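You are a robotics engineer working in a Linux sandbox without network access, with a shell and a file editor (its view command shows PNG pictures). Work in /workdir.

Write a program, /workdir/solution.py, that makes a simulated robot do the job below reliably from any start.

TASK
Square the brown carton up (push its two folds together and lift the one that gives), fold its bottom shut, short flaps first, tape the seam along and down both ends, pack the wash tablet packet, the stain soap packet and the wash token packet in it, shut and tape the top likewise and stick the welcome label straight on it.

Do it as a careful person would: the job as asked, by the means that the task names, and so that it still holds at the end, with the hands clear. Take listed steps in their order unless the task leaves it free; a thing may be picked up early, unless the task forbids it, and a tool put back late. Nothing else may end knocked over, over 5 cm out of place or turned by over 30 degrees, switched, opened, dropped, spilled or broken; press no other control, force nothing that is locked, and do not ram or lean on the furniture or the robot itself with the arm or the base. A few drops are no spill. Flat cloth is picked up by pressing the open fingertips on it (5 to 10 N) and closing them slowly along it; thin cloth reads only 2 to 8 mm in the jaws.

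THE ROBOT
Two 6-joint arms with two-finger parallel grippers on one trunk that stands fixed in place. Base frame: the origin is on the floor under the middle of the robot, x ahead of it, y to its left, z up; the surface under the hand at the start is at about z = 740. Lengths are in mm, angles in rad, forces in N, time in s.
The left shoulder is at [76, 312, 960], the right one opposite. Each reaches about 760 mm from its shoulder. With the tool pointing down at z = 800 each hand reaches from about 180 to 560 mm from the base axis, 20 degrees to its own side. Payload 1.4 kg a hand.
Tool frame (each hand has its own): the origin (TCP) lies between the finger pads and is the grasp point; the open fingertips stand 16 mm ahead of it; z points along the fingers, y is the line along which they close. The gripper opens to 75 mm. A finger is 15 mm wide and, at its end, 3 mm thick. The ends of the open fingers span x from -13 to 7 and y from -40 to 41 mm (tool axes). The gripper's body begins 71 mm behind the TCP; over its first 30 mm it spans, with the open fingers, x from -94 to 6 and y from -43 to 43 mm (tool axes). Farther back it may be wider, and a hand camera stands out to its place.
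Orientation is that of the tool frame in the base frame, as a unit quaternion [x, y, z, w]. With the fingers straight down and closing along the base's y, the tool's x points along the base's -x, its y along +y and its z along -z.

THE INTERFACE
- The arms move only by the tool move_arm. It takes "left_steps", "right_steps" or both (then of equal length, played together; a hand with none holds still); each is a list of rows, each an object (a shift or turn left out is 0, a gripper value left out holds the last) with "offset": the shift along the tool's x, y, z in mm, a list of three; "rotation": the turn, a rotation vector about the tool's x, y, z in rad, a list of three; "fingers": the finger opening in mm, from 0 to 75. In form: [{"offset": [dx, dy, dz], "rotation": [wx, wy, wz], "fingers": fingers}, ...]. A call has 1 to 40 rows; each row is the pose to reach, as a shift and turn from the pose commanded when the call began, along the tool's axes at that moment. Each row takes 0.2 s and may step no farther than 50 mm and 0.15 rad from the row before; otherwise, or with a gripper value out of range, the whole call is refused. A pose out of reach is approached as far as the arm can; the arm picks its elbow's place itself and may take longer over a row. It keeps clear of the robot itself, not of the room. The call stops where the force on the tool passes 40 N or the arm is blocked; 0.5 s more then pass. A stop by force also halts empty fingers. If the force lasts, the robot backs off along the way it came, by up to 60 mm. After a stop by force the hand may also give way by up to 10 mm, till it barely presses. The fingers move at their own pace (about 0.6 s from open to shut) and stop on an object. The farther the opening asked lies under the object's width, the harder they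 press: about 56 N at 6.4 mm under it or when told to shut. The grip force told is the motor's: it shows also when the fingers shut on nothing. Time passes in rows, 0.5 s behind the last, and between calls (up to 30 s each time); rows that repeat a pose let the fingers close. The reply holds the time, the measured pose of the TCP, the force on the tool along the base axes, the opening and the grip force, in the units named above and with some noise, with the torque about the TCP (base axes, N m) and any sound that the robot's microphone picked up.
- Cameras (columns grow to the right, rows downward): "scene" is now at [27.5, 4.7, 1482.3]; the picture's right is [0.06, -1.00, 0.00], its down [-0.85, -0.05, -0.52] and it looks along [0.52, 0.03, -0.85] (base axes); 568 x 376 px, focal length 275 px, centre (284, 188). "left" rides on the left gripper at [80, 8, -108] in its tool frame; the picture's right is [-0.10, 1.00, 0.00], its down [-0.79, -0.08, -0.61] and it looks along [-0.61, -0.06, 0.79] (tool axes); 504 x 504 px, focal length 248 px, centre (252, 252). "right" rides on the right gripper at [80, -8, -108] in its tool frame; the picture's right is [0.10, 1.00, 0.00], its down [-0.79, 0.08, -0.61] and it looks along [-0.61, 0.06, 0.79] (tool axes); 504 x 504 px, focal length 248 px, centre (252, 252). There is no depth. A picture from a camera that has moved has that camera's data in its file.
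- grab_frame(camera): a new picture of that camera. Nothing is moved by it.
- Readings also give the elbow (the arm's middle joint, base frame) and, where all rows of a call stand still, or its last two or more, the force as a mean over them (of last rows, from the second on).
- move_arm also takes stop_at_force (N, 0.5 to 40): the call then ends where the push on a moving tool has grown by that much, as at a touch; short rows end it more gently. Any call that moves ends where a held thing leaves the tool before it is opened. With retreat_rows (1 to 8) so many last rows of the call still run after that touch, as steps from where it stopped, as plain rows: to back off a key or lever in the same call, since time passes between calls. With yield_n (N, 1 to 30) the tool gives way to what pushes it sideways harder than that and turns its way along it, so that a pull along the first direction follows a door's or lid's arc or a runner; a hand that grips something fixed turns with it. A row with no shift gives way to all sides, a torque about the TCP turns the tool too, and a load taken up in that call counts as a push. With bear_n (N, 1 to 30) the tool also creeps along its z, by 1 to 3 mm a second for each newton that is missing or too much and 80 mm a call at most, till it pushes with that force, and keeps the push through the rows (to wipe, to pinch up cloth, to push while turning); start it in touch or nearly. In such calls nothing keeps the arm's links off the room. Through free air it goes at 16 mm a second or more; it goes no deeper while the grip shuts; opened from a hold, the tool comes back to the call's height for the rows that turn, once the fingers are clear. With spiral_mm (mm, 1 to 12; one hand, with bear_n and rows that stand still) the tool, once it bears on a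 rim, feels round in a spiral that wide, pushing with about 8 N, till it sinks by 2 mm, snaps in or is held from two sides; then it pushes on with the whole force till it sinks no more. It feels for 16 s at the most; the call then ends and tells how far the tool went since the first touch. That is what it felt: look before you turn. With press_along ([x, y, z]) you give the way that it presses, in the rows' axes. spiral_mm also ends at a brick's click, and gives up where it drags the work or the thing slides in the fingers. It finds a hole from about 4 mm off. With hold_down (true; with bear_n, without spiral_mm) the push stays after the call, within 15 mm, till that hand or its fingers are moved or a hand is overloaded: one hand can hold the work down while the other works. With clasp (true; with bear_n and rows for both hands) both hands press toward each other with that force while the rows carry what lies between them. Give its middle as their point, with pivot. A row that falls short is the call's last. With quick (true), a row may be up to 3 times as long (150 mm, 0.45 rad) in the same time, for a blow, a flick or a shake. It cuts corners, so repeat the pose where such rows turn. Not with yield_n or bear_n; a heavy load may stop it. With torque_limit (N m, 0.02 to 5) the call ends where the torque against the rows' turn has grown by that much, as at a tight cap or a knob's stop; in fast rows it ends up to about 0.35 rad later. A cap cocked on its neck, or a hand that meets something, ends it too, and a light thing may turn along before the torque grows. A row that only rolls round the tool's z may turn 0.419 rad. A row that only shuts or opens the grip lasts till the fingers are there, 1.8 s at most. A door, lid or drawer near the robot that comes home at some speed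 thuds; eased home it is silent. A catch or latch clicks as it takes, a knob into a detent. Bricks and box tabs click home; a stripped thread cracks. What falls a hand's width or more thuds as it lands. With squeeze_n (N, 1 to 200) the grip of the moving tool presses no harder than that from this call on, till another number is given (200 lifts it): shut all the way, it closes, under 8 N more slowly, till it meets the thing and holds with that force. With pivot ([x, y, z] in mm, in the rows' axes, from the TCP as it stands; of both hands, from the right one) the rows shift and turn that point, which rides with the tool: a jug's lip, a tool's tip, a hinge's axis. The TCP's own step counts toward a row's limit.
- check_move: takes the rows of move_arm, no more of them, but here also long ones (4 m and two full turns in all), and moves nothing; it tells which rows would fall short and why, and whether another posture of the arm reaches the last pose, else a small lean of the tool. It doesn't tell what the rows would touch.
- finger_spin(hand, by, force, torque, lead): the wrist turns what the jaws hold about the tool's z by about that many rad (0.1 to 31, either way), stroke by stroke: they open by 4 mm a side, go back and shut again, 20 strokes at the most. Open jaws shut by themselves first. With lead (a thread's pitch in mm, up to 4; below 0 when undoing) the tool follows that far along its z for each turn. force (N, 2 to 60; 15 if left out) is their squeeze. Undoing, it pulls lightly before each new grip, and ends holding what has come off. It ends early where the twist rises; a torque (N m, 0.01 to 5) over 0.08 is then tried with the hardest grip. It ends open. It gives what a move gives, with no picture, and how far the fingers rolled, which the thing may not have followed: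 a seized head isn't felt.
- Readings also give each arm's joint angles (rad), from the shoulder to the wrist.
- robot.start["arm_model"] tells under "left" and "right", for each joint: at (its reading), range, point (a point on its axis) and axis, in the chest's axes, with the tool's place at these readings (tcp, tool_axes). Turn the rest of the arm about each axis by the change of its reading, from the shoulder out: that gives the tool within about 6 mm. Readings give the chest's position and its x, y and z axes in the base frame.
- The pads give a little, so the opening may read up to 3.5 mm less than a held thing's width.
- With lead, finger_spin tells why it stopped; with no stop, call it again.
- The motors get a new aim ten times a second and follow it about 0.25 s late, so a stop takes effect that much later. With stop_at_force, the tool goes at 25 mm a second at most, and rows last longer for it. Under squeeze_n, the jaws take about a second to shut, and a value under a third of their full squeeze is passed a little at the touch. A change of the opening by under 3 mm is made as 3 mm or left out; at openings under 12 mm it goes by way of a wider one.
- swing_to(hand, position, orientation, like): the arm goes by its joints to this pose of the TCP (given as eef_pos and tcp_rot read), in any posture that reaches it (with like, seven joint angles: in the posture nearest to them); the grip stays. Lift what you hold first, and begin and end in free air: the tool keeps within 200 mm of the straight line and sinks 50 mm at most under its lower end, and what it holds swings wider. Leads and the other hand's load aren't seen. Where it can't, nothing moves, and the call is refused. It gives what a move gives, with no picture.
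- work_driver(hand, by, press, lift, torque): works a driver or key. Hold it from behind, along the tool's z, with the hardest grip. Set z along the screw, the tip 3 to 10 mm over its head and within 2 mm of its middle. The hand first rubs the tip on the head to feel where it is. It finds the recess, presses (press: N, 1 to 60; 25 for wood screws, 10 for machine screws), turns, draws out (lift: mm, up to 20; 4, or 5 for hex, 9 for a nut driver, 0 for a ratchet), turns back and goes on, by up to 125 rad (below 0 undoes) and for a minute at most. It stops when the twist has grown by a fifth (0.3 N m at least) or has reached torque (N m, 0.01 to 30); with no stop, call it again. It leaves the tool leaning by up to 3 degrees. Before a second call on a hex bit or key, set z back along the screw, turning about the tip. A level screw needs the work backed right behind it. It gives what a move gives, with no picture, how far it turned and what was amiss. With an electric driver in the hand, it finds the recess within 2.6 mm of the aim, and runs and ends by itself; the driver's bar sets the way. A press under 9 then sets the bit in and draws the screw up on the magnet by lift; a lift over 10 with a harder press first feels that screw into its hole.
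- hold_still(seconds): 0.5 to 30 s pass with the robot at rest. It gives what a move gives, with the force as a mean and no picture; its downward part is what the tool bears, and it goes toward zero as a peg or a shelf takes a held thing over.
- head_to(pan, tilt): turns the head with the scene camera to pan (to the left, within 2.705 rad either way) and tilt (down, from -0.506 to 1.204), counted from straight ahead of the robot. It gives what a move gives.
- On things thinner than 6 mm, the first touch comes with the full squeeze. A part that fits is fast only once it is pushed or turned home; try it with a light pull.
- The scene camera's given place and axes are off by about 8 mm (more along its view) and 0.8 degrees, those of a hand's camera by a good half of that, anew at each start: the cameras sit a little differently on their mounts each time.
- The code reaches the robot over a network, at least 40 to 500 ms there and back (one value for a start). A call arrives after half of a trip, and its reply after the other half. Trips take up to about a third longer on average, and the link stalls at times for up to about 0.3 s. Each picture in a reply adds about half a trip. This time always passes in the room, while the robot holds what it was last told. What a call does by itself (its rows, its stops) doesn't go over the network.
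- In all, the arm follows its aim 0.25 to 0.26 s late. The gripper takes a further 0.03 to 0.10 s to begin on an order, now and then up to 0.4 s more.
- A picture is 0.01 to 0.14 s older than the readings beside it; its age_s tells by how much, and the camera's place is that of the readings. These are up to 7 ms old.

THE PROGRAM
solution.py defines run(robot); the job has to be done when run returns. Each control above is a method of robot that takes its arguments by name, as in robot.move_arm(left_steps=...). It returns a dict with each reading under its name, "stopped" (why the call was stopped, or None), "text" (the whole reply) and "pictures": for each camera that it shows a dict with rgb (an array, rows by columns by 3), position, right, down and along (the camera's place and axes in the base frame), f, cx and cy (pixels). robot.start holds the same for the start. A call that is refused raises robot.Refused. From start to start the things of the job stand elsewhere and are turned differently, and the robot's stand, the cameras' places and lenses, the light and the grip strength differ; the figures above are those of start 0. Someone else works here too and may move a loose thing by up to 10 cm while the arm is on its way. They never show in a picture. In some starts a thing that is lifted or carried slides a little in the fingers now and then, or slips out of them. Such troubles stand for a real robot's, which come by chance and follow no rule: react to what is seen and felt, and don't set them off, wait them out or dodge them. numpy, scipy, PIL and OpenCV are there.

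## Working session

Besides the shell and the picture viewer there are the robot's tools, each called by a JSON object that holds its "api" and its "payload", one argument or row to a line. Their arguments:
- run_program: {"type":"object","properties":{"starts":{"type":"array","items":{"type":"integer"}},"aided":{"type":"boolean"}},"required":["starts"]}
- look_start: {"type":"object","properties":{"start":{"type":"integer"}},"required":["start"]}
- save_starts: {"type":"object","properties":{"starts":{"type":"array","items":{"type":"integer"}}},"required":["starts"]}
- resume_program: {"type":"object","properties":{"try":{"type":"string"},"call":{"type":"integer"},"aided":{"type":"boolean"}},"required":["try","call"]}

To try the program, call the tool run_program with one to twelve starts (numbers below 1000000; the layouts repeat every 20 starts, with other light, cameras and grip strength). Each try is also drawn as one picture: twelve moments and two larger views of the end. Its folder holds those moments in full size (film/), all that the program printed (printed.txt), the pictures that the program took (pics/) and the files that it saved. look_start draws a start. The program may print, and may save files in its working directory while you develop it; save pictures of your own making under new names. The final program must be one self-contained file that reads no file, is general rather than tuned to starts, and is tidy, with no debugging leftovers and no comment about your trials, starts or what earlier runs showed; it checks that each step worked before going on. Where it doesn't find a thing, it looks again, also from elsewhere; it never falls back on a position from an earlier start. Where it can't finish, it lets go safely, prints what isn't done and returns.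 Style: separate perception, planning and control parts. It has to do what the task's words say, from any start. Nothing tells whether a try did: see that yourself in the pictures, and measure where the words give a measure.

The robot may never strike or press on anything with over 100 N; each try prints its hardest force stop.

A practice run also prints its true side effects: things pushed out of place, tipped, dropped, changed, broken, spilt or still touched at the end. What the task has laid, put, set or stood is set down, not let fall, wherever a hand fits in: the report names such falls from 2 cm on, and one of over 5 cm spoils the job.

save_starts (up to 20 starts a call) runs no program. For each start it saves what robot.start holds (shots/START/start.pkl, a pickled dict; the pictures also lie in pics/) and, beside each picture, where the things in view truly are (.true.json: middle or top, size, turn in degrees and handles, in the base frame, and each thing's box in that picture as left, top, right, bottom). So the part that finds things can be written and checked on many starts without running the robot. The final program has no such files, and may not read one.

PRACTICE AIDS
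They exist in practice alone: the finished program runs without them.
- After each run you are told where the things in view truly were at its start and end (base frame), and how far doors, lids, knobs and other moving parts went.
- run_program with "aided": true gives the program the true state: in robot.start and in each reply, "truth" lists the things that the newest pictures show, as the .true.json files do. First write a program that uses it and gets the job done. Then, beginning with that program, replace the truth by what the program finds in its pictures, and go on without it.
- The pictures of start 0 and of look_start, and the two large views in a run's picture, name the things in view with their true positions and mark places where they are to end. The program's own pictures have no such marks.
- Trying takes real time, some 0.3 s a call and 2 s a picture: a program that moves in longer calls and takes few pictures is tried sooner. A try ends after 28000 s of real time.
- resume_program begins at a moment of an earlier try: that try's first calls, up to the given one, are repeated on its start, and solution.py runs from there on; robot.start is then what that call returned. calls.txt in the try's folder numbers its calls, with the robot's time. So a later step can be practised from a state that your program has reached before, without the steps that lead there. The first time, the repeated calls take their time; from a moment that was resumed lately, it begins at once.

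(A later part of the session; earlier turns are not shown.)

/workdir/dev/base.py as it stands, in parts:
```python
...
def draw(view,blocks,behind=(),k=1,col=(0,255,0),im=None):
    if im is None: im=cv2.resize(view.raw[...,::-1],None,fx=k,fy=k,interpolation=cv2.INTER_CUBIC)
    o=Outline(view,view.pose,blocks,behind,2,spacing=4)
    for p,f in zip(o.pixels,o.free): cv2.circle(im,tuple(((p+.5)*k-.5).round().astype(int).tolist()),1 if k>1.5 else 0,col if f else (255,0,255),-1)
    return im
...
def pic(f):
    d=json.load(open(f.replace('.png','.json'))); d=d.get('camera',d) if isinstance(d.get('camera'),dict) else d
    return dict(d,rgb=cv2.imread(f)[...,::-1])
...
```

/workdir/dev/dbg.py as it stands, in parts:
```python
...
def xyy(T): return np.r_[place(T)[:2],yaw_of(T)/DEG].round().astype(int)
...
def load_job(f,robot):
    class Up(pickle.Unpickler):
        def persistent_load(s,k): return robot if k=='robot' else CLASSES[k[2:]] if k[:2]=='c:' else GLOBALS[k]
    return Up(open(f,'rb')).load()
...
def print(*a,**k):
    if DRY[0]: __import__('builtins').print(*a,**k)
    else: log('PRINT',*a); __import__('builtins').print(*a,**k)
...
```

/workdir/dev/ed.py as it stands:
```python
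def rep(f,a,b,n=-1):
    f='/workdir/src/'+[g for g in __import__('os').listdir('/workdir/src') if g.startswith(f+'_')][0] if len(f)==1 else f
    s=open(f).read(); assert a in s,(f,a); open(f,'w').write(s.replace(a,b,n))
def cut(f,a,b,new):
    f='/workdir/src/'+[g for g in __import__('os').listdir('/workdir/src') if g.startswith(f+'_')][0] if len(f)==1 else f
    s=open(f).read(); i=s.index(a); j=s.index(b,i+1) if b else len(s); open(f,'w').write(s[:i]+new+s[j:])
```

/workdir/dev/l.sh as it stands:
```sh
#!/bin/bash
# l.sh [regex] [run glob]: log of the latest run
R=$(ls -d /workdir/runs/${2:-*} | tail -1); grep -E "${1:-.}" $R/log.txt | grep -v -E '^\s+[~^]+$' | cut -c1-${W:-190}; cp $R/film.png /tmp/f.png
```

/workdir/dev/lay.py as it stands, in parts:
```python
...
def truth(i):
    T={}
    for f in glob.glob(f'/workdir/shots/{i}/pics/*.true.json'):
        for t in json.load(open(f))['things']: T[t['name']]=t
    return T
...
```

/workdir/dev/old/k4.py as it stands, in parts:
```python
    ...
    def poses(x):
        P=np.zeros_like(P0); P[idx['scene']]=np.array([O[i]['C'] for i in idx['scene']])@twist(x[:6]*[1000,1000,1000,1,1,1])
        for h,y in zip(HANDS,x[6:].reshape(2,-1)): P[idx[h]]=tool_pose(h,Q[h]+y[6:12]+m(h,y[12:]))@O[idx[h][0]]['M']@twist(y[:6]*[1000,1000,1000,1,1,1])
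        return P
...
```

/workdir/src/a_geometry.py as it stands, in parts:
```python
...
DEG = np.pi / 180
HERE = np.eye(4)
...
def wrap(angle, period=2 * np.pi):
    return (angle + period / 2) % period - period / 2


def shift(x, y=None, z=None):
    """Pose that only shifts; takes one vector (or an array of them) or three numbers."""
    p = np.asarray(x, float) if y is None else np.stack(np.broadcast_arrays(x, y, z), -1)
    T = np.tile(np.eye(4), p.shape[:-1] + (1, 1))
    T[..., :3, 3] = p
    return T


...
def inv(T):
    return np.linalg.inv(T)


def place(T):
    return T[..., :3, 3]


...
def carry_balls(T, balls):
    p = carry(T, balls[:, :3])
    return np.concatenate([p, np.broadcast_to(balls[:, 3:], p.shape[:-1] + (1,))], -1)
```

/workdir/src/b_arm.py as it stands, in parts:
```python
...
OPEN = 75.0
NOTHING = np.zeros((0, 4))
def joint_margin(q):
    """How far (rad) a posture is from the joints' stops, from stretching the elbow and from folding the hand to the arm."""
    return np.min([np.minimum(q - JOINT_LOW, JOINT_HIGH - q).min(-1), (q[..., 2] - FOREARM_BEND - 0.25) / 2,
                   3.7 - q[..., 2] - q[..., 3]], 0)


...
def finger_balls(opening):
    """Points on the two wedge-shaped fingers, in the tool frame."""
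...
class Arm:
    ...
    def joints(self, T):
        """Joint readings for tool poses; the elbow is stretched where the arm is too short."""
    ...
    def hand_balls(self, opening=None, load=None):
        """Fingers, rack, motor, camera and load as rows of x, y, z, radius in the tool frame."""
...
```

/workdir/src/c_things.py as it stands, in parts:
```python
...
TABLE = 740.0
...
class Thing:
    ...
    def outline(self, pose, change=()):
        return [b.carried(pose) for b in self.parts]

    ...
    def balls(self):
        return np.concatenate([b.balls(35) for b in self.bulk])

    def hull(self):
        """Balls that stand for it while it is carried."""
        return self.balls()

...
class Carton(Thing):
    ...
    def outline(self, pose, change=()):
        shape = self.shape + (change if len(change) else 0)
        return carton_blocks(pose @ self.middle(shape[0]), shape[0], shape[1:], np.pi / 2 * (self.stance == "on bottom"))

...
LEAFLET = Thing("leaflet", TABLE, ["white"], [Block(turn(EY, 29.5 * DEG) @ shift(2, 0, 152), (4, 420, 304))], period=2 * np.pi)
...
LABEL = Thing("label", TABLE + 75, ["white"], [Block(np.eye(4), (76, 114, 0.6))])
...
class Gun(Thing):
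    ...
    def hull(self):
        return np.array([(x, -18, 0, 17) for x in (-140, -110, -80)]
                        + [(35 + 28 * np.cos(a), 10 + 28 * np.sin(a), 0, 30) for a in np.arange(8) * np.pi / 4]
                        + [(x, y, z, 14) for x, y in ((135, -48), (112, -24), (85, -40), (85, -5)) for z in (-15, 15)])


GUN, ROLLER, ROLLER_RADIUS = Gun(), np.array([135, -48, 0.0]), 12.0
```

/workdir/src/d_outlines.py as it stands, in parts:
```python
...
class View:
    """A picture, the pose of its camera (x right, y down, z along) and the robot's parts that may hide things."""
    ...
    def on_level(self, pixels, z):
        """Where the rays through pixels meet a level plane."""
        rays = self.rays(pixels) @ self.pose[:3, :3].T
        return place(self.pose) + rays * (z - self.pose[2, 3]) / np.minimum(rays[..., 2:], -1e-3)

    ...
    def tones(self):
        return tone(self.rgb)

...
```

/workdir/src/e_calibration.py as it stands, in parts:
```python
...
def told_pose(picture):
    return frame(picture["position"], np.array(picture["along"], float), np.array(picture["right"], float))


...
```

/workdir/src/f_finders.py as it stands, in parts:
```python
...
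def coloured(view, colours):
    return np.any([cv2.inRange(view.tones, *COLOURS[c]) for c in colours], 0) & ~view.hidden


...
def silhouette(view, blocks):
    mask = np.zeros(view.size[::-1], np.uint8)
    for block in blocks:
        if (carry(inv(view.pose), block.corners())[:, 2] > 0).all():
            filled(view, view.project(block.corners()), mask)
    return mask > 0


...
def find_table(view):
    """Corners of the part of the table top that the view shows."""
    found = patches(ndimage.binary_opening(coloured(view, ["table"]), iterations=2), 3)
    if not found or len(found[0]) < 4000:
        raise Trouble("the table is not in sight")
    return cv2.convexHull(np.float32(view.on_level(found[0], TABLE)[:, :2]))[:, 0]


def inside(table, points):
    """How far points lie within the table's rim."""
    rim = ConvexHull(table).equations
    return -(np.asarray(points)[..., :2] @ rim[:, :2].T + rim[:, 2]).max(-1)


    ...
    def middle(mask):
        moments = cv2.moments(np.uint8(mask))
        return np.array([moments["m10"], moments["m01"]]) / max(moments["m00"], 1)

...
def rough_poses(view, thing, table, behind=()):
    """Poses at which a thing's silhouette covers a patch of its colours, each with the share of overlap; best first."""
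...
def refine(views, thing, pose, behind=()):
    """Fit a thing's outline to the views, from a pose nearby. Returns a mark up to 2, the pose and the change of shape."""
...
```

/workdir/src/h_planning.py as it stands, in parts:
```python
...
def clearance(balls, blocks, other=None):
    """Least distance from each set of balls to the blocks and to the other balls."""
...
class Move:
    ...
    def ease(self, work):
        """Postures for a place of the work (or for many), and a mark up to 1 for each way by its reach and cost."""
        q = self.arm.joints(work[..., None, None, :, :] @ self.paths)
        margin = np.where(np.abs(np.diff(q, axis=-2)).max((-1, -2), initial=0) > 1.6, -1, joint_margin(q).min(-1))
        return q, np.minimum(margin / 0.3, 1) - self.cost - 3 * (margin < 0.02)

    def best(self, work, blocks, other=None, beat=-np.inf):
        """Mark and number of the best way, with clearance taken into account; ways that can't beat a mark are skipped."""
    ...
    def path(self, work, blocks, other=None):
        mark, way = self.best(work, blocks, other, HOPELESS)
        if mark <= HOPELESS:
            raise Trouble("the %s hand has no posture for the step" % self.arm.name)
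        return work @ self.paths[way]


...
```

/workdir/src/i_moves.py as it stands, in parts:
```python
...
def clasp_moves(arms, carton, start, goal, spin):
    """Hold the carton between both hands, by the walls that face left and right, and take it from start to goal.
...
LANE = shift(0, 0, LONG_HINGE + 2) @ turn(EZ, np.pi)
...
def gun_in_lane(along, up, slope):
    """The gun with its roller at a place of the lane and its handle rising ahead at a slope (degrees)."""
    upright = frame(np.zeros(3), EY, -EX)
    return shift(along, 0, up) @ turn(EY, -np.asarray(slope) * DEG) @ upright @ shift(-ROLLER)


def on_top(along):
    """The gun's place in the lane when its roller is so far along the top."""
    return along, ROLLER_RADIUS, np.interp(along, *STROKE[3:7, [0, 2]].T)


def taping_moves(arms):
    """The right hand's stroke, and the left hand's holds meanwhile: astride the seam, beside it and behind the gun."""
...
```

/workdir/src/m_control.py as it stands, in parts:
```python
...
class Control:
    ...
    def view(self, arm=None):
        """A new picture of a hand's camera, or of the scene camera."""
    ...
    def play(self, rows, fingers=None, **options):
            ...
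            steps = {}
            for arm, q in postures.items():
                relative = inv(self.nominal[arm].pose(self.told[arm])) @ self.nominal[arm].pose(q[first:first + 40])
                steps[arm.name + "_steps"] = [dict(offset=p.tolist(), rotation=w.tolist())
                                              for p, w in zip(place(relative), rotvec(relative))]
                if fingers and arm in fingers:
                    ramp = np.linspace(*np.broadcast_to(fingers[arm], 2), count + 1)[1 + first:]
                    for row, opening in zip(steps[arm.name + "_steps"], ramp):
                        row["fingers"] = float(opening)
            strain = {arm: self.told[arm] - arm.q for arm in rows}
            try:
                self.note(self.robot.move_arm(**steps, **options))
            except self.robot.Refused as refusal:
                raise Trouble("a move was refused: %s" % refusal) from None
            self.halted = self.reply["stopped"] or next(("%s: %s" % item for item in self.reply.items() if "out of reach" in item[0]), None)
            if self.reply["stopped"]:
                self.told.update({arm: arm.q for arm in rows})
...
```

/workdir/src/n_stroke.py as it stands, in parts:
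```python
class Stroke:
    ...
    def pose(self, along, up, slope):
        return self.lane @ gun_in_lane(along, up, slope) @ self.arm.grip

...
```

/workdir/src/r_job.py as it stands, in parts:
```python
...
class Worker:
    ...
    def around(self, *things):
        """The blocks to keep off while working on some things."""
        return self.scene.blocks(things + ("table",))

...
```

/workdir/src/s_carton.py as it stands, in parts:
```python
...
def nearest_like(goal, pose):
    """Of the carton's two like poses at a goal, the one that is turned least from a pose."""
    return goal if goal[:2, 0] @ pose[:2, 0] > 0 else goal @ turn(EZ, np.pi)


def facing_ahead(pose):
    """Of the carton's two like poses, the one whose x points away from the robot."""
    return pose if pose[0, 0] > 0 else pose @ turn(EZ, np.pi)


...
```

View /workdir/runs/098_start22/film.png

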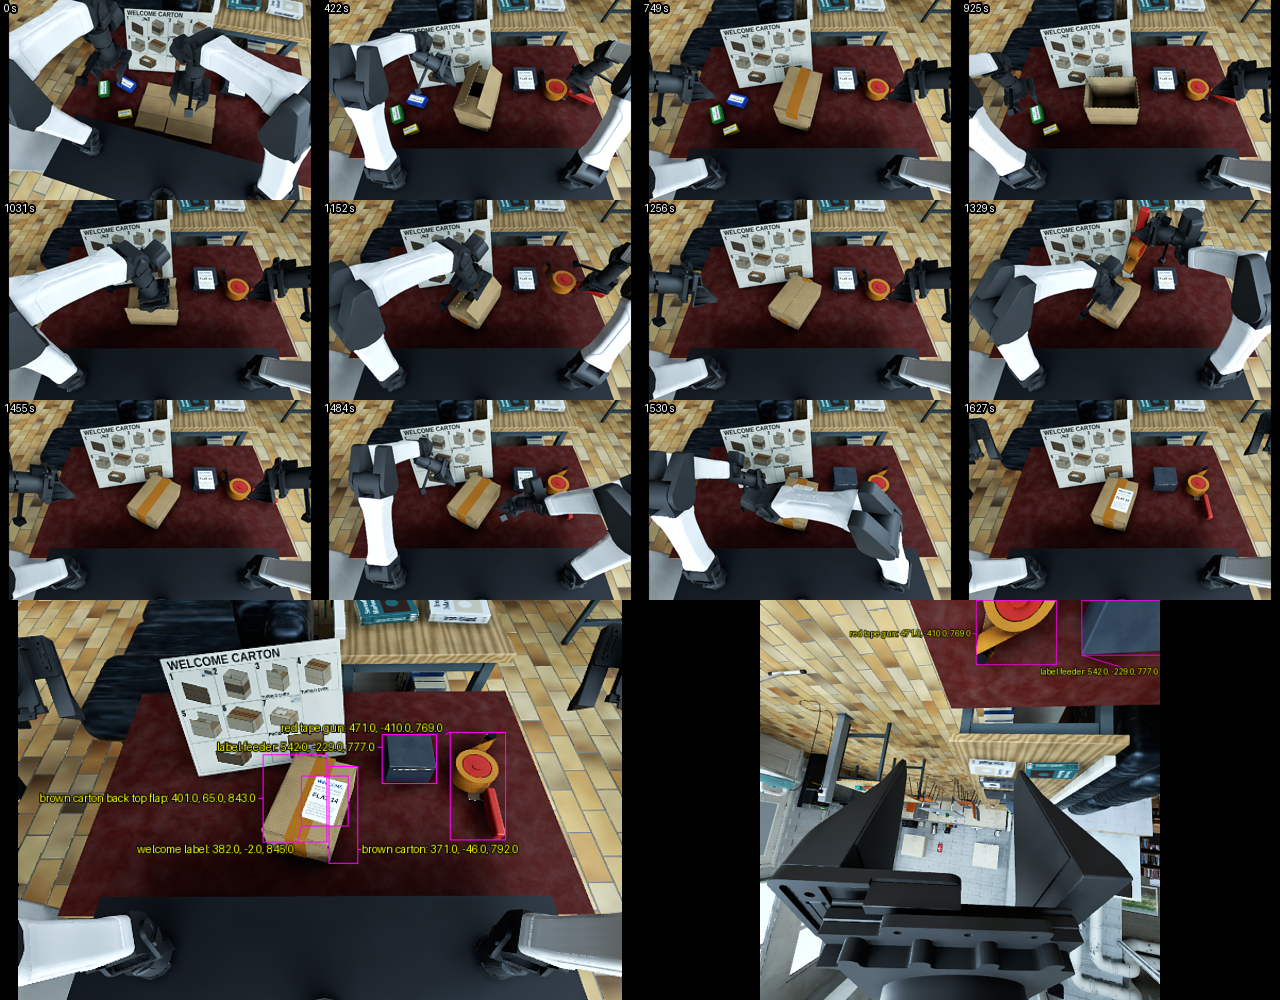

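```bash
cd /workdir/dev; ls ../runs/098_start18/pics | head -8 | paste -s; python3 - <<'E'
import cv2,glob
F=sorted(glob.glob('/workdir/runs/098_start18/pics/*scene.png')); print(F)
cv2.imwrite('/tmp/a.png',cv2.resize(cv2.imread(F[-2] if len(F)>2 else F[-1]),None,fx=2,fy=2,interpolation=cv2.INTER_CUBIC))
E
cat ../src/e_calibration.py | head -5; python3 - <<'E'
import sys; sys.path.insert(0,'/workdir/dev')
import lay
for st in range(20):
    t={v['name']:v for v in lay.truth(st).values()}
    print(st,t.get('leaflet',{}).get('centre'),t.get('leaflet',{}).get('yaw'),t.get('leaflet',{}).get('size'))
E
```

```text
000_left.json	000_left.png	000_right.json	000_right.png	000_scene.json	000_scene.png	007_scene.json	007_scene.png
['/workdir/runs/098_start18/pics/000_scene.png', '/workdir/runs/098_start18/pics/007_scene.png', '/workdir/runs/098_start18/pics/060_scene.png']
# ======================================================================================================================
# Perception: calibrating arms and cameras against each other
# ======================================================================================================================

ARM_DOUBT = np.r_[12, 8, 5, 0.01, 0.012, 0.002, 0.02, 0.03, 0.04, 0.07, 0.04, 0.07, 4, 4, 4, 0.008, 0.008, 0.008]
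0 None None None
1 [664.0, 40.0, 873.0] -94.0 [420.0, 193.0, 265.0]
2 [645.0, 157.0, 873.0] -80.0 [420.0, 193.0, 265.0]
3 None None None
4 [711.0, 16.0, 873.0] -89.0 [420.0, 193.0, 265.0]
5 [684.0, 50.0, 873.0] -90.0 [420.0, 193.0, 265.0]
6 None None None
7 None None None
8 None None None
9 None None None
10 None None None
11 None None None
12 [676.0, 176.0, 873.0] -105.0 [420.0, 193.0, 265.0]
13 None None None
14 [708.0, -3.0, 873.0] -86.0 [420.0, 193.0, 265.0]
15 None None None
16 None None None
17 None None None
18 None None None
19 [684.0, 102.0, 873.0] -88.0 [420.0, 193.0, 265.0]
```

View /tmp/a.png

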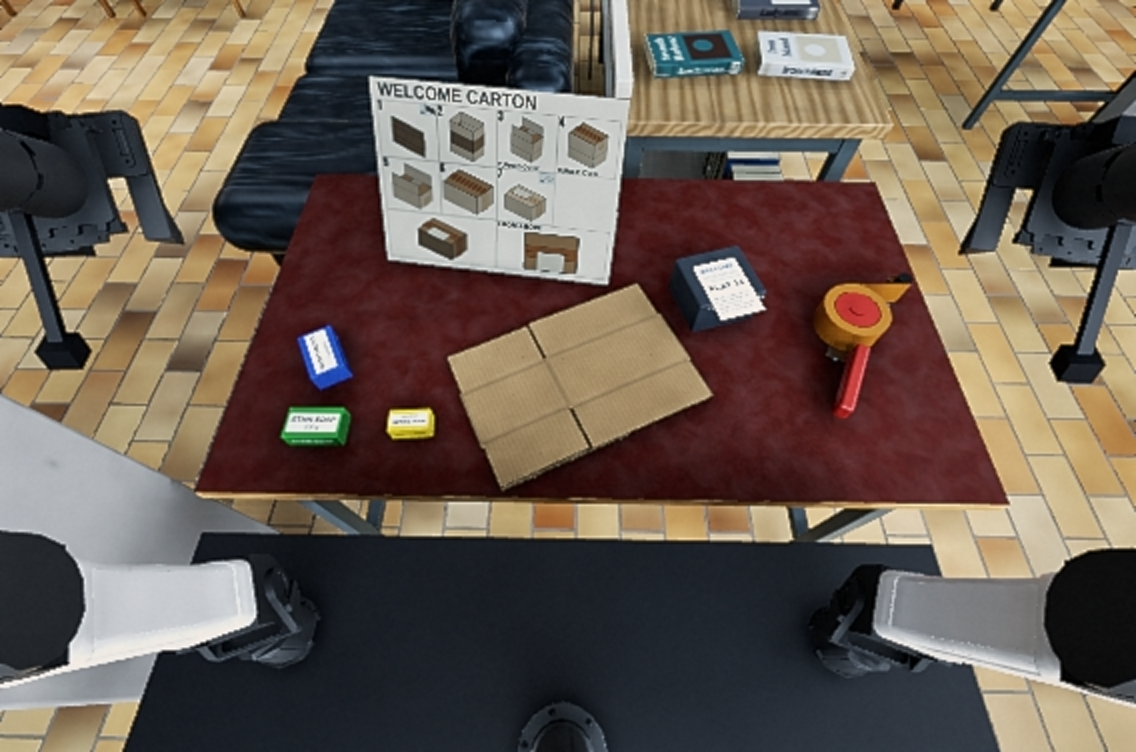

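```bash
cd /workdir/dev; cat > t_lf.py <<'E'
from base import *
np.set_printoptions(precision=2)
for d in sorted(glob.glob('/workdir/runs/09[4-8]*/pics/007_scene.png')):
    p=pic(d); v=View(p,told_pose(p),np.zeros((0,4))); tb=find_table(v)
    r=rough_poses(v,LEAFLET,tb); print(d[14:25],[('%.2f'%o,xyy(P).tolist()) for o,P in r[:3]])
    if r:
        m,P,_=refine([v],LEAFLET,r[0][1]); s=silhouette(v,LEAFLET.outline(P)); t=v.tones[s]; t=t[t[:,0]>np.percentile(t[:,0],50)]
        print('    %.2f'%m,xyy(P),np.percentile(t,[2,50,98],axis=0).T.tolist().__repr__()[:0],*np.percentile(t,[2,50,98],axis=0).T)
    if '18' in d[18:25]: cv2.imwrite('/tmp/a.png',np.vstack([draw(v,LEAFLET.outline(r[0][1])) if r else v.raw,np.dstack([coloured(v,['white'])*255]*3).astype(np.uint8)])); print(v.tones[125,200:300:10],v.tones[50,280:310:10])
E
python3 t_lf.py
```

```text
094_start10 [('0.91', [749, -43, 0]), ('0.39', [948, -52, 172]), ('0.23', [580, -409, 105])]
    1.98 [744 -41  -1]  [3.21 3.23 3.26] [-0.05 -0.04 -0.02] [-0.    0.    0.02]
094_start17 [('0.94', [759, 130, 0]), ('0.42', [954, 138, -173]), ('0.23', [572, -234, 97])]
    1.98 [756 129   1]  [3.25 3.28 3.3 ] [-0.06 -0.04 -0.03] [-0.02 -0.01  0.01]
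098_start18 [('0.32', [698, -139, 90]), ('0.23', [579, -294, 120]), ('0.22', [550, -325, 90])]
    1.17 [ 695 -135   89]  [3.14 3.22 3.23] [-0.02 -0.01  0.01] [0.01 0.01 0.03]
[[ 3.2  -0.02  0.01]
 [ 3.22 -0.01  0.01]
 [ 2.54  0.09  0.15]
 [ 2.57  0.21  0.22]
 [ 3.22 -0.02  0.01]
 [ 3.23 -0.01  0.01]
 [ 3.24 -0.    0.01]
 [ 2.8   0.17  0.18]
 [ 2.64  0.29  0.33]
 [ 3.23 -0.01  0.02]] [[ 3.22 -0.01  0.02]
 [ 3.22 -0.02  0.01]
 [ 3.23 -0.01  0.01]]
098_start19 [('0.88', [576, 96, 0]), ('0.30', [777, 91, 180]), ('0.25', [775, -283, -150])]
    1.99 [572  90   2]  [3.32 3.34 3.35] [-0.04 -0.04 -0.01] [-0.   -0.    0.01]
098_start21 [('0.96', [577, 48, -8]), ('0.33', [761, 32, 180]), ('0.23', [479, -371, 112])]
    2.00 [576  43  -5]  [3.24 3.26 3.29] [-0.07 -0.05 -0.03] [-0.04 -0.03 -0.01]
098_start22 [('0.82', [574, 130, 7]), ('0.29', [771, 173, -165]), ('0.23', [502, -308, 90])]
    1.69 [564 128  11]  [3.25 3.27 3.29] [-0.07 -0.06 -0.05] [-0.01 -0.01  0.  ]
```

View /tmp/a.png

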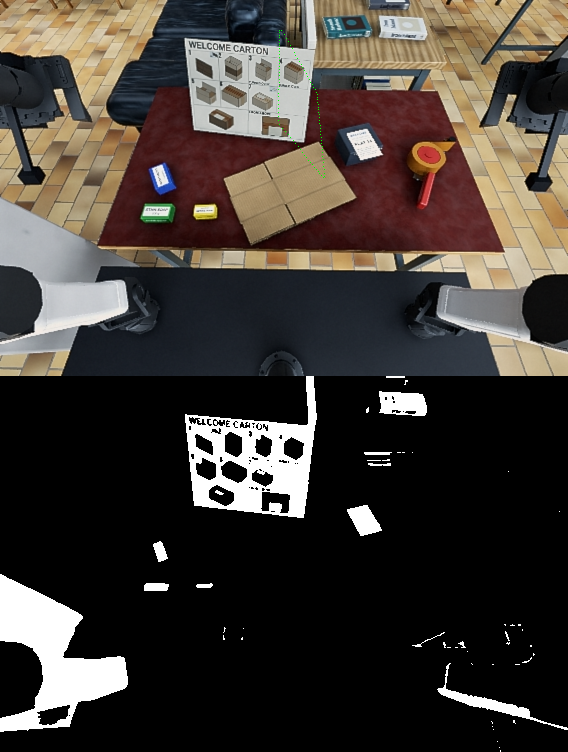

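```bash
cd /workdir/dev; cat > t_lf2.py <<'E'
from base import *
import base
p=pic('/workdir/runs/098_start18/pics/007_scene.png'); v=View(p,told_pose(p),np.zeros((0,4))); tb=find_table(v)
_o=overlaid
def ov(view,thing,patch,known,yaw,level):
    r=_o(view,thing,patch,known,yaw,level)
    if abs(wrap(yaw))<.3: print(patch.sum(),cv2.boundingRect(np.uint8(patch)),'%.0f %.2f'%(yaw/DEG,r[0]),xyy(r[1]),inside(tb,place(r[1])).round())
    return r
base.overlaid=ov
rough_poses(v,LEAFLET,tb); print(tb.round().tolist())
E
python3 t_lf2.py | head -12;python3 t_lf2.py | tail -1
```

```text
1828 (275, 34, 42, 108) 0 0.15 [643 -52   0] 13.0
1828 (275, 34, 42, 108) 7 0.15 [643 -64   7] 24.0
1828 (275, 34, 42, 108) 15 0.15 [646 -75  15] 35.0
1828 (275, 34, 42, 108) 345 0.15 [646 -24 -15] -14.0
1828 (275, 34, 42, 108) 352 0.15 [642 -40  -8] 1.0
690 (347, 129, 35, 31) 0 0.05 [ 426 -235    0] 181.0
690 (347, 129, 35, 31) 7 0.05 [ 427 -251    7] 183.0
690 (347, 129, 35, 31) 15 0.05 [ 431 -267   15] 187.0
690 (347, 129, 35, 31) 345 0.05 [ 431 -203  -15] 186.0
690 (347, 129, 35, 31) 352 0.05 [ 427 -219   -8] 183.0
712 (379, 24, 48, 16) 0 0.11 [1112 -522    0] -184.0
712 (379, 24, 48, 16) 7 0.12 [1114 -538    7] -186.0
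[[934.0, -347.0], [934.0, -317.0], [934.0, -147.0], [934.0, -143.0], [934.0, -130.0], [934.0, -126.0], [922.0, -116.0], [259.0, 69.0], [256.0, 66.0], [253.0, 63.0], [250.0, 22.0], [244.0, -258.0], [241.0, -535.0], [241.0, -538.0], [241.0, -619.0], [241.0, -622.0], [241.0, -628.0], [244.0, -632.0], [247.0, -636.0], [250.0, -637.0], [512.0, -641.0], [782.0, -644.0], [821.0, -644.0], [897.0, -642.0], [915.0, -635.0], [928.0, -541.0]]
```

```bash
cd /workdir/dev; python3 - <<'E'
from ed import *
rep('f','''    return cv2.convexHull(np.float32(view.on_level(found[0], TABLE)[:, :2]))[:, 0]''','''    pixels = np.concatenate([patch for patch in found if len(patch) > 1000])        # the things may cut it in two
    return cv2.convexHull(np.float32(view.on_level(pixels, TABLE)[:, :2]))[:, 0]''')
rep('m','row["fingers"] = float(opening)','row["fingers"] = float(min(opening, OPEN))')
E
python3 t_lf.py | grep -A1 start18 | head -2; ls ../runs/098_start{19,21}/ck_[6m]*; cat > t_fl.py <<'E'
from base import *
np.set_printoptions(precision=2)
for f in glob.glob('/workdir/runs/098_start19/ck_move*')+glob.glob('/workdir/runs/098_start21/ck_move*')[:1]+glob.glob('/workdir/runs/098_start22/ck_move*')[:1]:
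    job=load_job(f,None)[0]; c=job.carton; S=job.stations.flipping; P=job.scene.poses[c]; print(f,xyy(S),xyy(P),xyy(job.scene.poses[LEAFLET]),xyy(job.scene.poses[LABEL]))
    for T in (S,P):
        for m in clasp_moves(job.arms,c,T,nearest_like(S,T),np.pi)[0]:
            mk,w=m.best(HERE,job.around(c)); q,b=m.ease(HERE); B=m.arm.balls(q[w],m.hand)
            gaps=[(round(float(clearance(B,[k]).min())),k.name,place(k.pose).round().tolist()) for k in job.around(c)]
            print('  ',m.arm.name,'%.2f'%mk,'ease best %.2f chosen %.2f'%(b.max(),b[w]),joint_margin(q[w]),sorted(gaps)[:2])
E
python3 t_fl.py
```

```text
098_start18 [('0.86', [685, 132, -8]), ('0.36', [896, 122, -173]), ('0.23', [579, -294, 120])]
    1.98 [674 134  -8]  [3.18 3.21 3.23] [-0.02 -0.01 -0.  ] [0.01 0.01 0.02]
../runs/098_start19/ck_6-tape_356.pkl
../runs/098_start19/ck_move_shut_377.pkl
../runs/098_start19/ck_move_shut_387.pkl
../runs/098_start19/ck_move_shut_395.pkl
../runs/098_start19/ck_move_shut_403.pkl
../runs/098_start21/ck_6-tape_383.pkl
../runs/098_start21/ck_move_shut_420.pkl
../runs/098_start21/ck_move_shut_430.pkl
../runs/098_start21/ck_move_shut_438.pkl
../runs/098_start21/ck_move_shut_446.pkl
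/workdir/runs/098_start19/ck_move_shut_395.pkl [326  15   0] [328  13  -4] [578  92   2] [ 473 -215 -101]
   left 0.34 ease best 0.81 chosen 0.38 [0.14 0.21 0.18 0.24 0.33 0.39 0.39 0.37 0.35 0.34 0.33 0.32 0.32 0.32 0.26 0.25] [(48, 'trunk', [0.0, 0.0, 725.0]), (49, 'shoulder', [55.0, 300.0, 925.0])]
   right 0.35 ease best 0.78 chosen 0.36 [0.14 0.18 0.19 0.22 0.29 0.36 0.42 0.47 0.44 0.42 0.41 0.39 0.39 0.39 0.32 0.3 ] [(9, '', [473.0, -215.0, 815.0]), (27, '', [364.0, -370.0, 769.0])]
   left -3.43 ease best 0.60 chosen -3.43 [ 0.01  0.14 -0.13  0.18  0.21  0.25  0.25  0.24  0.24  0.23  0.23  0.23  0.11 -0.07  0.15  0.12] [(21, 'trunk', [0.0, 0.0, 725.0]), (49, 'shoulder', [55.0, 300.0, 925.0])]
   right 0.26 ease best 0.79 chosen 0.27 [0.13 0.11 0.12 0.17 0.24 0.31 0.38 0.44 0.47 0.44 0.42 0.4  0.39 0.39 0.32 0.3 ] [(9, '', [473.0, -215.0, 815.0]), (25, 'shoulder', [55.0, -300.0, 925.0])]
/workdir/runs/098_start19/ck_move_shut_387.pkl [326  15   0] [328  17  -4] [578  92   2] [ 473 -215 -101]
   left 0.34 ease best 0.81 chosen 0.38 [0.14 0.21 0.18 0.24 0.33 0.39 0.39 0.37 0.35 0.34 0.33 0.32 0.32 0.32 0.26 0.25] [(48, 'trunk', [0.0, 0.0, 725.0]), (49, 'shoulder', [55.0, 300.0, 925.0])]
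   right 0.35 ease best 0.78 chosen 0.36 [0.14 0.18 0.19 0.22 0.29 0.36 0.42 0.47 0.44 0.42 0.41 0.39 0.39 0.39 0.32 0.3 ] [(9, '', [473.0, -215.0, 815.0]), (27, '', [364.0, -370.0, 769.0])]
   left -3.34 ease best 0.60 chosen -3.34 [ 0.15  0.16 -0.07  0.14  0.18  0.23  0.28  0.33  0.35  0.34  0.34  0.34  0.15 -0.07  0.12  0.22] [(24, 'trunk', [0.0, 0.0, 725.0]), (37, 'shoulder', [55.0, 300.0, 925.0])]
   right 0.17 ease best 0.79 chosen 0.18 [0.12 0.1  0.08 0.16 0.24 0.3  0.37 0.44 0.48 0.45 0.42 0.4  0.39 0.39 0.32 0.3 ] [(9, '', [473.0, -215.0, 815.0]), (21, 'shoulder', [55.0, -300.0, 925.0])]
/workdir/runs/098_start19/ck_move_shut_377.pkl [326  15   0] [328  18  -4] [578  92   2] [ 473 -215 -101]
   left 0.34 ease best 0.81 chosen 0.38 [0.14 0.21 0.18 0.24 0.33 0.39 0.39 0.37 0.35 0.34 0.33 0.32 0.32 0.32 0.26 0.25] [(48, 'trunk', [0.0, 0.0, 725.0]), (49, 'shoulder', [55.0, 300.0, 925.0])]
   right 0.35 ease best 0.78 chosen 0.36 [0.14 0.18 0.19 0.22 0.29 0.36 0.42 0.47 0.44 0.42 0.41 0.39 0.39 0.39 0.32 0.3 ] [(9, '', [473.0, -215.0, 815.0]), (27, '', [364.0, -370.0, 769.0])]
   left -3.40 ease best 0.60 chosen -3.40 [ 0.17  0.15 -0.09  0.13  0.17  0.22  0.28  0.33  0.35  0.35  0.34  0.34  0.15 -0.07  0.12  0.22] [(23, 'trunk', [0.0, 0.0, 725.0]), (36, 'shoulder', [55.0, 300.0, 925.0])]
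   right 0.22 ease best 0.79 chosen 0.23 [0.13 0.11 0.1  0.17 0.24 0.31 0.38 0.44 0.48 0.45 0.42 0.4  0.39 0.39 0.32 0.3 ] [(9, '', [473.0, -215.0, 815.0]), (23, 'shoulder', [55.0, -300.0, 925.0])]
/workdir/runs/098_start19/ck_move_shut_403.pkl [326  15   0] [329  14  -4] [578  92   2] [ 473 -215 -101]
   left 0.34 ease best 0.81 chosen 0.38 [0.14 0.21 0.18 0.24 0.33 0.39 0.39 0.37 0.35 0.34 0.33 0.32 0.32 0.32 0.26 0.25] [(48, 'trunk', [0.0, 0.0, 725.0]), (49, 'shoulder', [55.0, 300.0, 925.0])]
   right 0.35 ease best 0.78 chosen 0.36 [0.14 0.18 0.19 0.22 0.29 0.36 0.42 0.47 0.44 0.42 0.41 0.39 0.39 0.39 0.32 0.3 ] [(9, '', [473.0, -215.0, 815.0]), (27, '', [364.0, -370.0, 769.0])]
   left -3.27 ease best 0.60 chosen -3.27 [-0.07  0.13 -0.08  0.19  0.23  0.24  0.24  0.24  0.23  0.23  0.23  0.23  0.11 -0.07  0.15  0.12] [(25, 'trunk', [0.0, 0.0, 725.0]), (53, 'shoulder', [55.0, 300.0, 925.0])]
   right 0.23 ease best 0.79 chosen 0.24 [0.12 0.1  0.1  0.16 0.24 0.3  0.37 0.44 0.48 0.45 0.42 0.4  0.39 0.39 0.32 0.3 ] [(9, '', [473.0, -215.0, 815.0]), (22, 'shoulder', [55.0, -300.0, 925.0])]
/workdir/runs/098_start21/ck_move_shut_430.pkl [338   0   0] [343  -4  -5] [570  38  -5] [ 457 -347  -85]
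   left 0.57 ease best 0.70 chosen 0.61 [0.21 0.24 0.24 0.28 0.36 0.4  0.39 0.37 0.35 0.34 0.33 0.32 0.32 0.32 0.26 0.24] [(34, '', [356.0, 341.0, 755.0]), (57, 'shoulder', [55.0, 300.0, 925.0])]
   right 0.64 ease best 0.68 chosen 0.68 [0.26 0.24 0.23 0.28 0.36 0.41 0.39 0.37 0.35 0.34 0.33 0.32 0.31 0.31 0.26 0.24] [(20, '', [457.0, -347.0, 815.0]), (22, '', [483.0, -345.0, 777.0])]
   left -3.21 ease best 0.69 chosen -3.17 [-0.02  0.1   0.32  0.32  0.34  0.34  0.34  0.33  0.33  0.32  0.32  0.31  0.32  0.32  0.26  0.24] [(34, '', [356.0, 341.0, 755.0]), (57, 'shoulder', [55.0, 300.0, 925.0])]
   right 0.36 ease best 0.68 chosen 0.40 [0.2  0.15 0.17 0.21 0.3  0.37 0.44 0.41 0.38 0.36 0.34 0.32 0.31 0.31 0.26 0.24] [(20, '', [457.0, -347.0, 815.0]), (22, '', [483.0, -345.0, 777.0])]
/workdir/runs/098_start22/ck_move_shut_893.pkl [350   0   0] [382  29 -18] [543 141  10] [ 507 -228  -91]
   left 0.50 ease best 0.64 chosen 0.50 [0.19 0.27 0.18 0.3  0.35 0.38 0.37 0.35 0.34 0.32 0.31 0.3  0.3  0.3  0.24 0.23] [(27, 'trunk', [0.0, 0.0, 725.0]), (53, 'shoulder', [55.0, 300.0, 925.0])]
   right -0.44 ease best 0.90 chosen 0.03 [0.04 0.16 0.38 0.38 0.38 0.37 0.37 0.36 0.35 0.34 0.34 0.33 0.33 0.33 0.3  0.3 ] [(4, '', [533.0, -228.0, 777.0]), (5, '', [507.0, -228.0, 815.0])]
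   left -6.43 ease best -3.62 chosen -6.43 [-0.63 -0.7  -0.92 -0.92 -0.69 -0.12  0.19  0.2   0.22  0.24  0.25  0.28  0.3   0.3   0.25  0.23] [(13, '', [643.0, 159.0, 858.0]), (55, 'shoulder', [55.0, 300.0, 925.0])]
   right -4.03 ease best 0.76 chosen -3.56 [ 0.14 -0.14 -0.1   0.22  0.33  0.43  0.5   0.53  0.47  0.42  0.38  0.35  0.33  0.33  0.3   0.3 ] [(4, '', [533.0, -228.0, 777.0]), (5, '', [507.0, -228.0, 815.0])]
```

```bash
cd /workdir/dev; W=330 ./l.sh "RAISE" 098_start22; W=150 ./l.sh . 098_start22 | grep -v "box\|held err" | grep -B12 -A8 -m1 "HALT.*other arm"
```

```text
RAISE a move ended early: left hand out of reach, approached as far as the arm can: row 8 (row 8: the arm would meet the other arm; short by 7.0 mm and 0.0 rad) follow:1724 < lift:1731 < shift_hold:2581 < lay_strip:2604 < tape_seam:2532 < step:2974 < attempt:2732 < run:2979 < <module>:74 < _run_code:88 < _run_
RAISE a move ended early: left hand out of reach, approached as far as the arm can: row 9 (row 9: the arm would meet the other arm; short by 11.0 mm and 0.0 rad) follow:1724 < lift:1731 < shift_hold:2581 < lay_strip:2604 < tape_seam:2532 < step:2974 < attempt:2732 < run:2979 < <module>:74 < _run_code:88 < _run_
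  roll [-119.7    1.    -7.1] [-125.   -5.   91.] (6.0, 0) []
   #309 t486 r [ 543  -11 1113] lag [ 4 -5  2] F [-2 -1 -5] w 21.8 m0.54
  roll [-127.4   -0.7    3.5] [-125.   -2.   90.] (0, 0) []
   #310 t488 r [ 541   -8 1125] lag [ 3 -2 -1] F [ 3  0 -5] w 21.8 m0.51
  roll [-122.7   -2.5   16.3] [-123.   17.   90.] (0, 0) []
   #311 t490 r [ 494    5 1126] lag [2 0 7] F [ 4  0 -4] w 21.8 m0.62
  roll [-97.8   0.3  14.6] [-102   15   82] (0, -1) []
   #312 t492 r [ 487    7 1124] lag [ 5  3 47] F [1 0 0] w 21.8 m0.63 ('heard', 'rip')
  roll [-94.8  -0.7  12.5] [-101   12   80] (0, -6.0) ['rip']
   #313 t494 r [ 466    9 1122] lag [10  4 77] F [1 0 4] w 21.8 m0.67
  roll [-90.8   2.   11.1] [-95.  12.  75.] (0, -9) []
   #314 t497 l [332  27 934] lag [ -1   0 -20] F [0 1 0] w 50.3 m0.51
   HALT left hand out of reach, approached as far as the arm can: row 8 (row 8: the arm would meet the other arm; short by 7.0 mm and 0.0 rad) gap -10
RAISE a move ended early: left hand out of reach, approached as far as the arm can: row 8 (row 8: the arm would meet the other arm; short by 7.0 mm an
PRINT Trouble (tape the bottom): a move ended early: left hand out of reach, approached as far as the arm can: row 8 (row 8: the arm would meet the ot
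STEP recover
   #315 t498 l [341  19 954] lag [ 8 -8 20] F [-2  3 -2] w 50.3 m0.50
   HALT left hand out of reach, approached as far as the arm can: row 3 (row 3: the arm would meet the other arm; short by 5.0 mm and 0.017 rad) gap -
   #316 t500 l [ 341   16 1031] lag [ 16 -13  53] F [-2  2 -2] w 50.3 m0.42
   #317 t502 r [ 465    9 1125] lag [-1  0  3] F [ 0 -1 -3] w 21.8 m0.67
   #318 t504 r [ 459  -14 1143] lag [0 1 0] F [ 4  2 -2] w 21.8 m0.61
```

```bash
cd /workdir/dev; cat > t_as.py <<'E'
from base import *
def parts(a,q,hand):
    B=a.balls(q,hand); n=len(hand); nf=len(finger_balls(50)); return B,n
for f in sorted(glob.glob('/workdir/runs/09[78]_start*/ck_fetch_gun*')):
    job=load_job(f,None)[0]; c=job.carton; L,R=job.arms; P=facing_ahead(job.scene.poses[c])@c.middle(); M=taping_moves(job.arms)
    path=M[1].path(P,job.around(c)); print(f[14:],xyy(P),c.stance,'pitch %.0f'%(np.arccos(-path[1][2,2])/DEG))
    for along in (-101,-90,-70):
        qr=R.joints(P@LANE@gun_in_lane(*on_top(along))@R.grip); row=''
        for T in (path[1],shift(0,0,40)@path[1],shift(-25*P[:3,0])@shift(0,0,40)@path[1]):
            A=L.balls(L.joints(T),L.hand_balls(50))
            for B in (R.balls(qr,R.hand_balls(22,NOTHING)),carry_balls(R.pose(qr)@inv(R.grip),GUN.hull())):
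                D=np.linalg.norm(A[:,None,:3]-B[:,:3],axis=-1)-A[:,None,3]-B[:,3]; i,j=np.unravel_index(D.argmin(),D.shape); row+=' %3.0f(%d,%d)'%(D.min(),i-len(A),j-len(B))
            row+=' |'
        print('   ',along,row)
E
python3 t_as.py
```

```text
097_start17/ck_fetch_gun_726.pkl [423  85 -20] on bottom pitch 18
    -101    4(-8,-34)  29(-8,-17) |  -1(-8,-39)  21(-8,-18) |  16(-8,-44)  46(-8,-18) |
    -90  -14(-8,-85)   7(-8,-17) | -20(-8,-97)  -3(-8,-18) |  -3(-8,-44)  21(-8,-18) |
    -70  -28(-8,-110) -28(-8,-17) | -21(-8,-118) -33(-8,-18) | -17(-8,-98) -21(-8,-18) |
098_start19/ck_fetch_gun_274.pkl [384  26 -12] on flaps pitch 18
    -101    1(-8,-34)  45(-8,-17) |  -7(-8,-39)  37(-8,-18) |  18(-8,-44)  62(-8,-18) |
    -90  -20(-8,-34)  25(-8,-17) | -29(-8,-39)  16(-8,-18) |  -7(-8,-44)  39(-8,-18) |
    -70  -33(-8,-35)  -4(-8,-17) | -35(-8,-41) -10(-8,-18) | -34(-8,-39)   4(-8,-18) |
098_start21/ck_fetch_gun_303.pkl [385  30 -17] on flaps pitch 18
    -101    0(-8,-34)  39(-8,-17) |  -7(-8,-39)  31(-8,-18) |  16(-8,-44)  56(-8,-18) |
    -90  -20(-8,-34)  18(-8,-17) | -26(-8,-65)   9(-8,-18) |  -8(-8,-44)  33(-8,-18) |
    -70  -28(-8,-35) -11(-8,-17) | -30(-8,-41) -17(-8,-18) | -27(-8,-39)  -4(-8,-18) |
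098_start22/ck_fetch_gun_283.pkl [381   9 -16] on flaps pitch 18
    -101    1(-8,-34)  43(-8,-17) |  -6(-8,-39)  35(-8,-18) |  17(-8,-44)  60(-8,-18) |
    -90  -20(-8,-34)  23(-8,-17) | -27(-8,-39)  14(-8,-18) |  -7(-8,-44)  37(-8,-18) |
    -70  -31(-8,-35)  -6(-8,-17) | -32(-8,-41) -12(-8,-18) | -31(-8,-39)   1(-8,-18) |
098_start22/ck_fetch_gun_367.pkl [384  12 -17] on flaps pitch 18
    -101    0(-8,-34)  41(-8,-17) |  -8(-8,-39)  34(-8,-18) |  16(-8,-44)  58(-8,-18) |
    -90  -21(-8,-34)  21(-8,-17) | -28(-8,-39)  12(-8,-18) |  -8(-8,-44)  35(-8,-18) |
    -70  -31(-8,-35)  -8(-8,-17) | -33(-8,-41) -14(-8,-18) | -31(-8,-39)  -1(-8,-18) |
098_start22/ck_fetch_gun_697.pkl [394  28 -32] on bottom pitch 18
    -101    7(-8,-34)  27(-8,-17) |   1(-8,-97)  19(-8,-18) |  19(-8,-44)  43(-8,-18) |
    -90  -11(-8,-109)   4(-8,-17) | -16(-8,-117)  -6(-8,-18) |  -1(-8,-97)  18(-8,-18) |
    -70  -29(-8,-130) -32(-8,-17) | -19(-8,-120) -39(-8,-18) | -14(-8,-118) -25(-8,-18) |
098_start22/ck_fetch_gun_781.pkl [399  37 -33] on bottom pitch 18
    -101   10(-8,-85)  26(-8,-17) |   3(-8,-97)  18(-8,-18) |  21(-8,-44)  43(-8,-18) |
    -90  -10(-8,-109)   3(-8,-17) | -15(-8,-117)  -7(-8,-18) |   1(-8,-97)  18(-8,-18) |
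    -70  -27(-8,-130) -34(-8,-17) | -17(-8,-120) -42(-8,-18) | -13(-8,-118) -27(-8,-18) |
```

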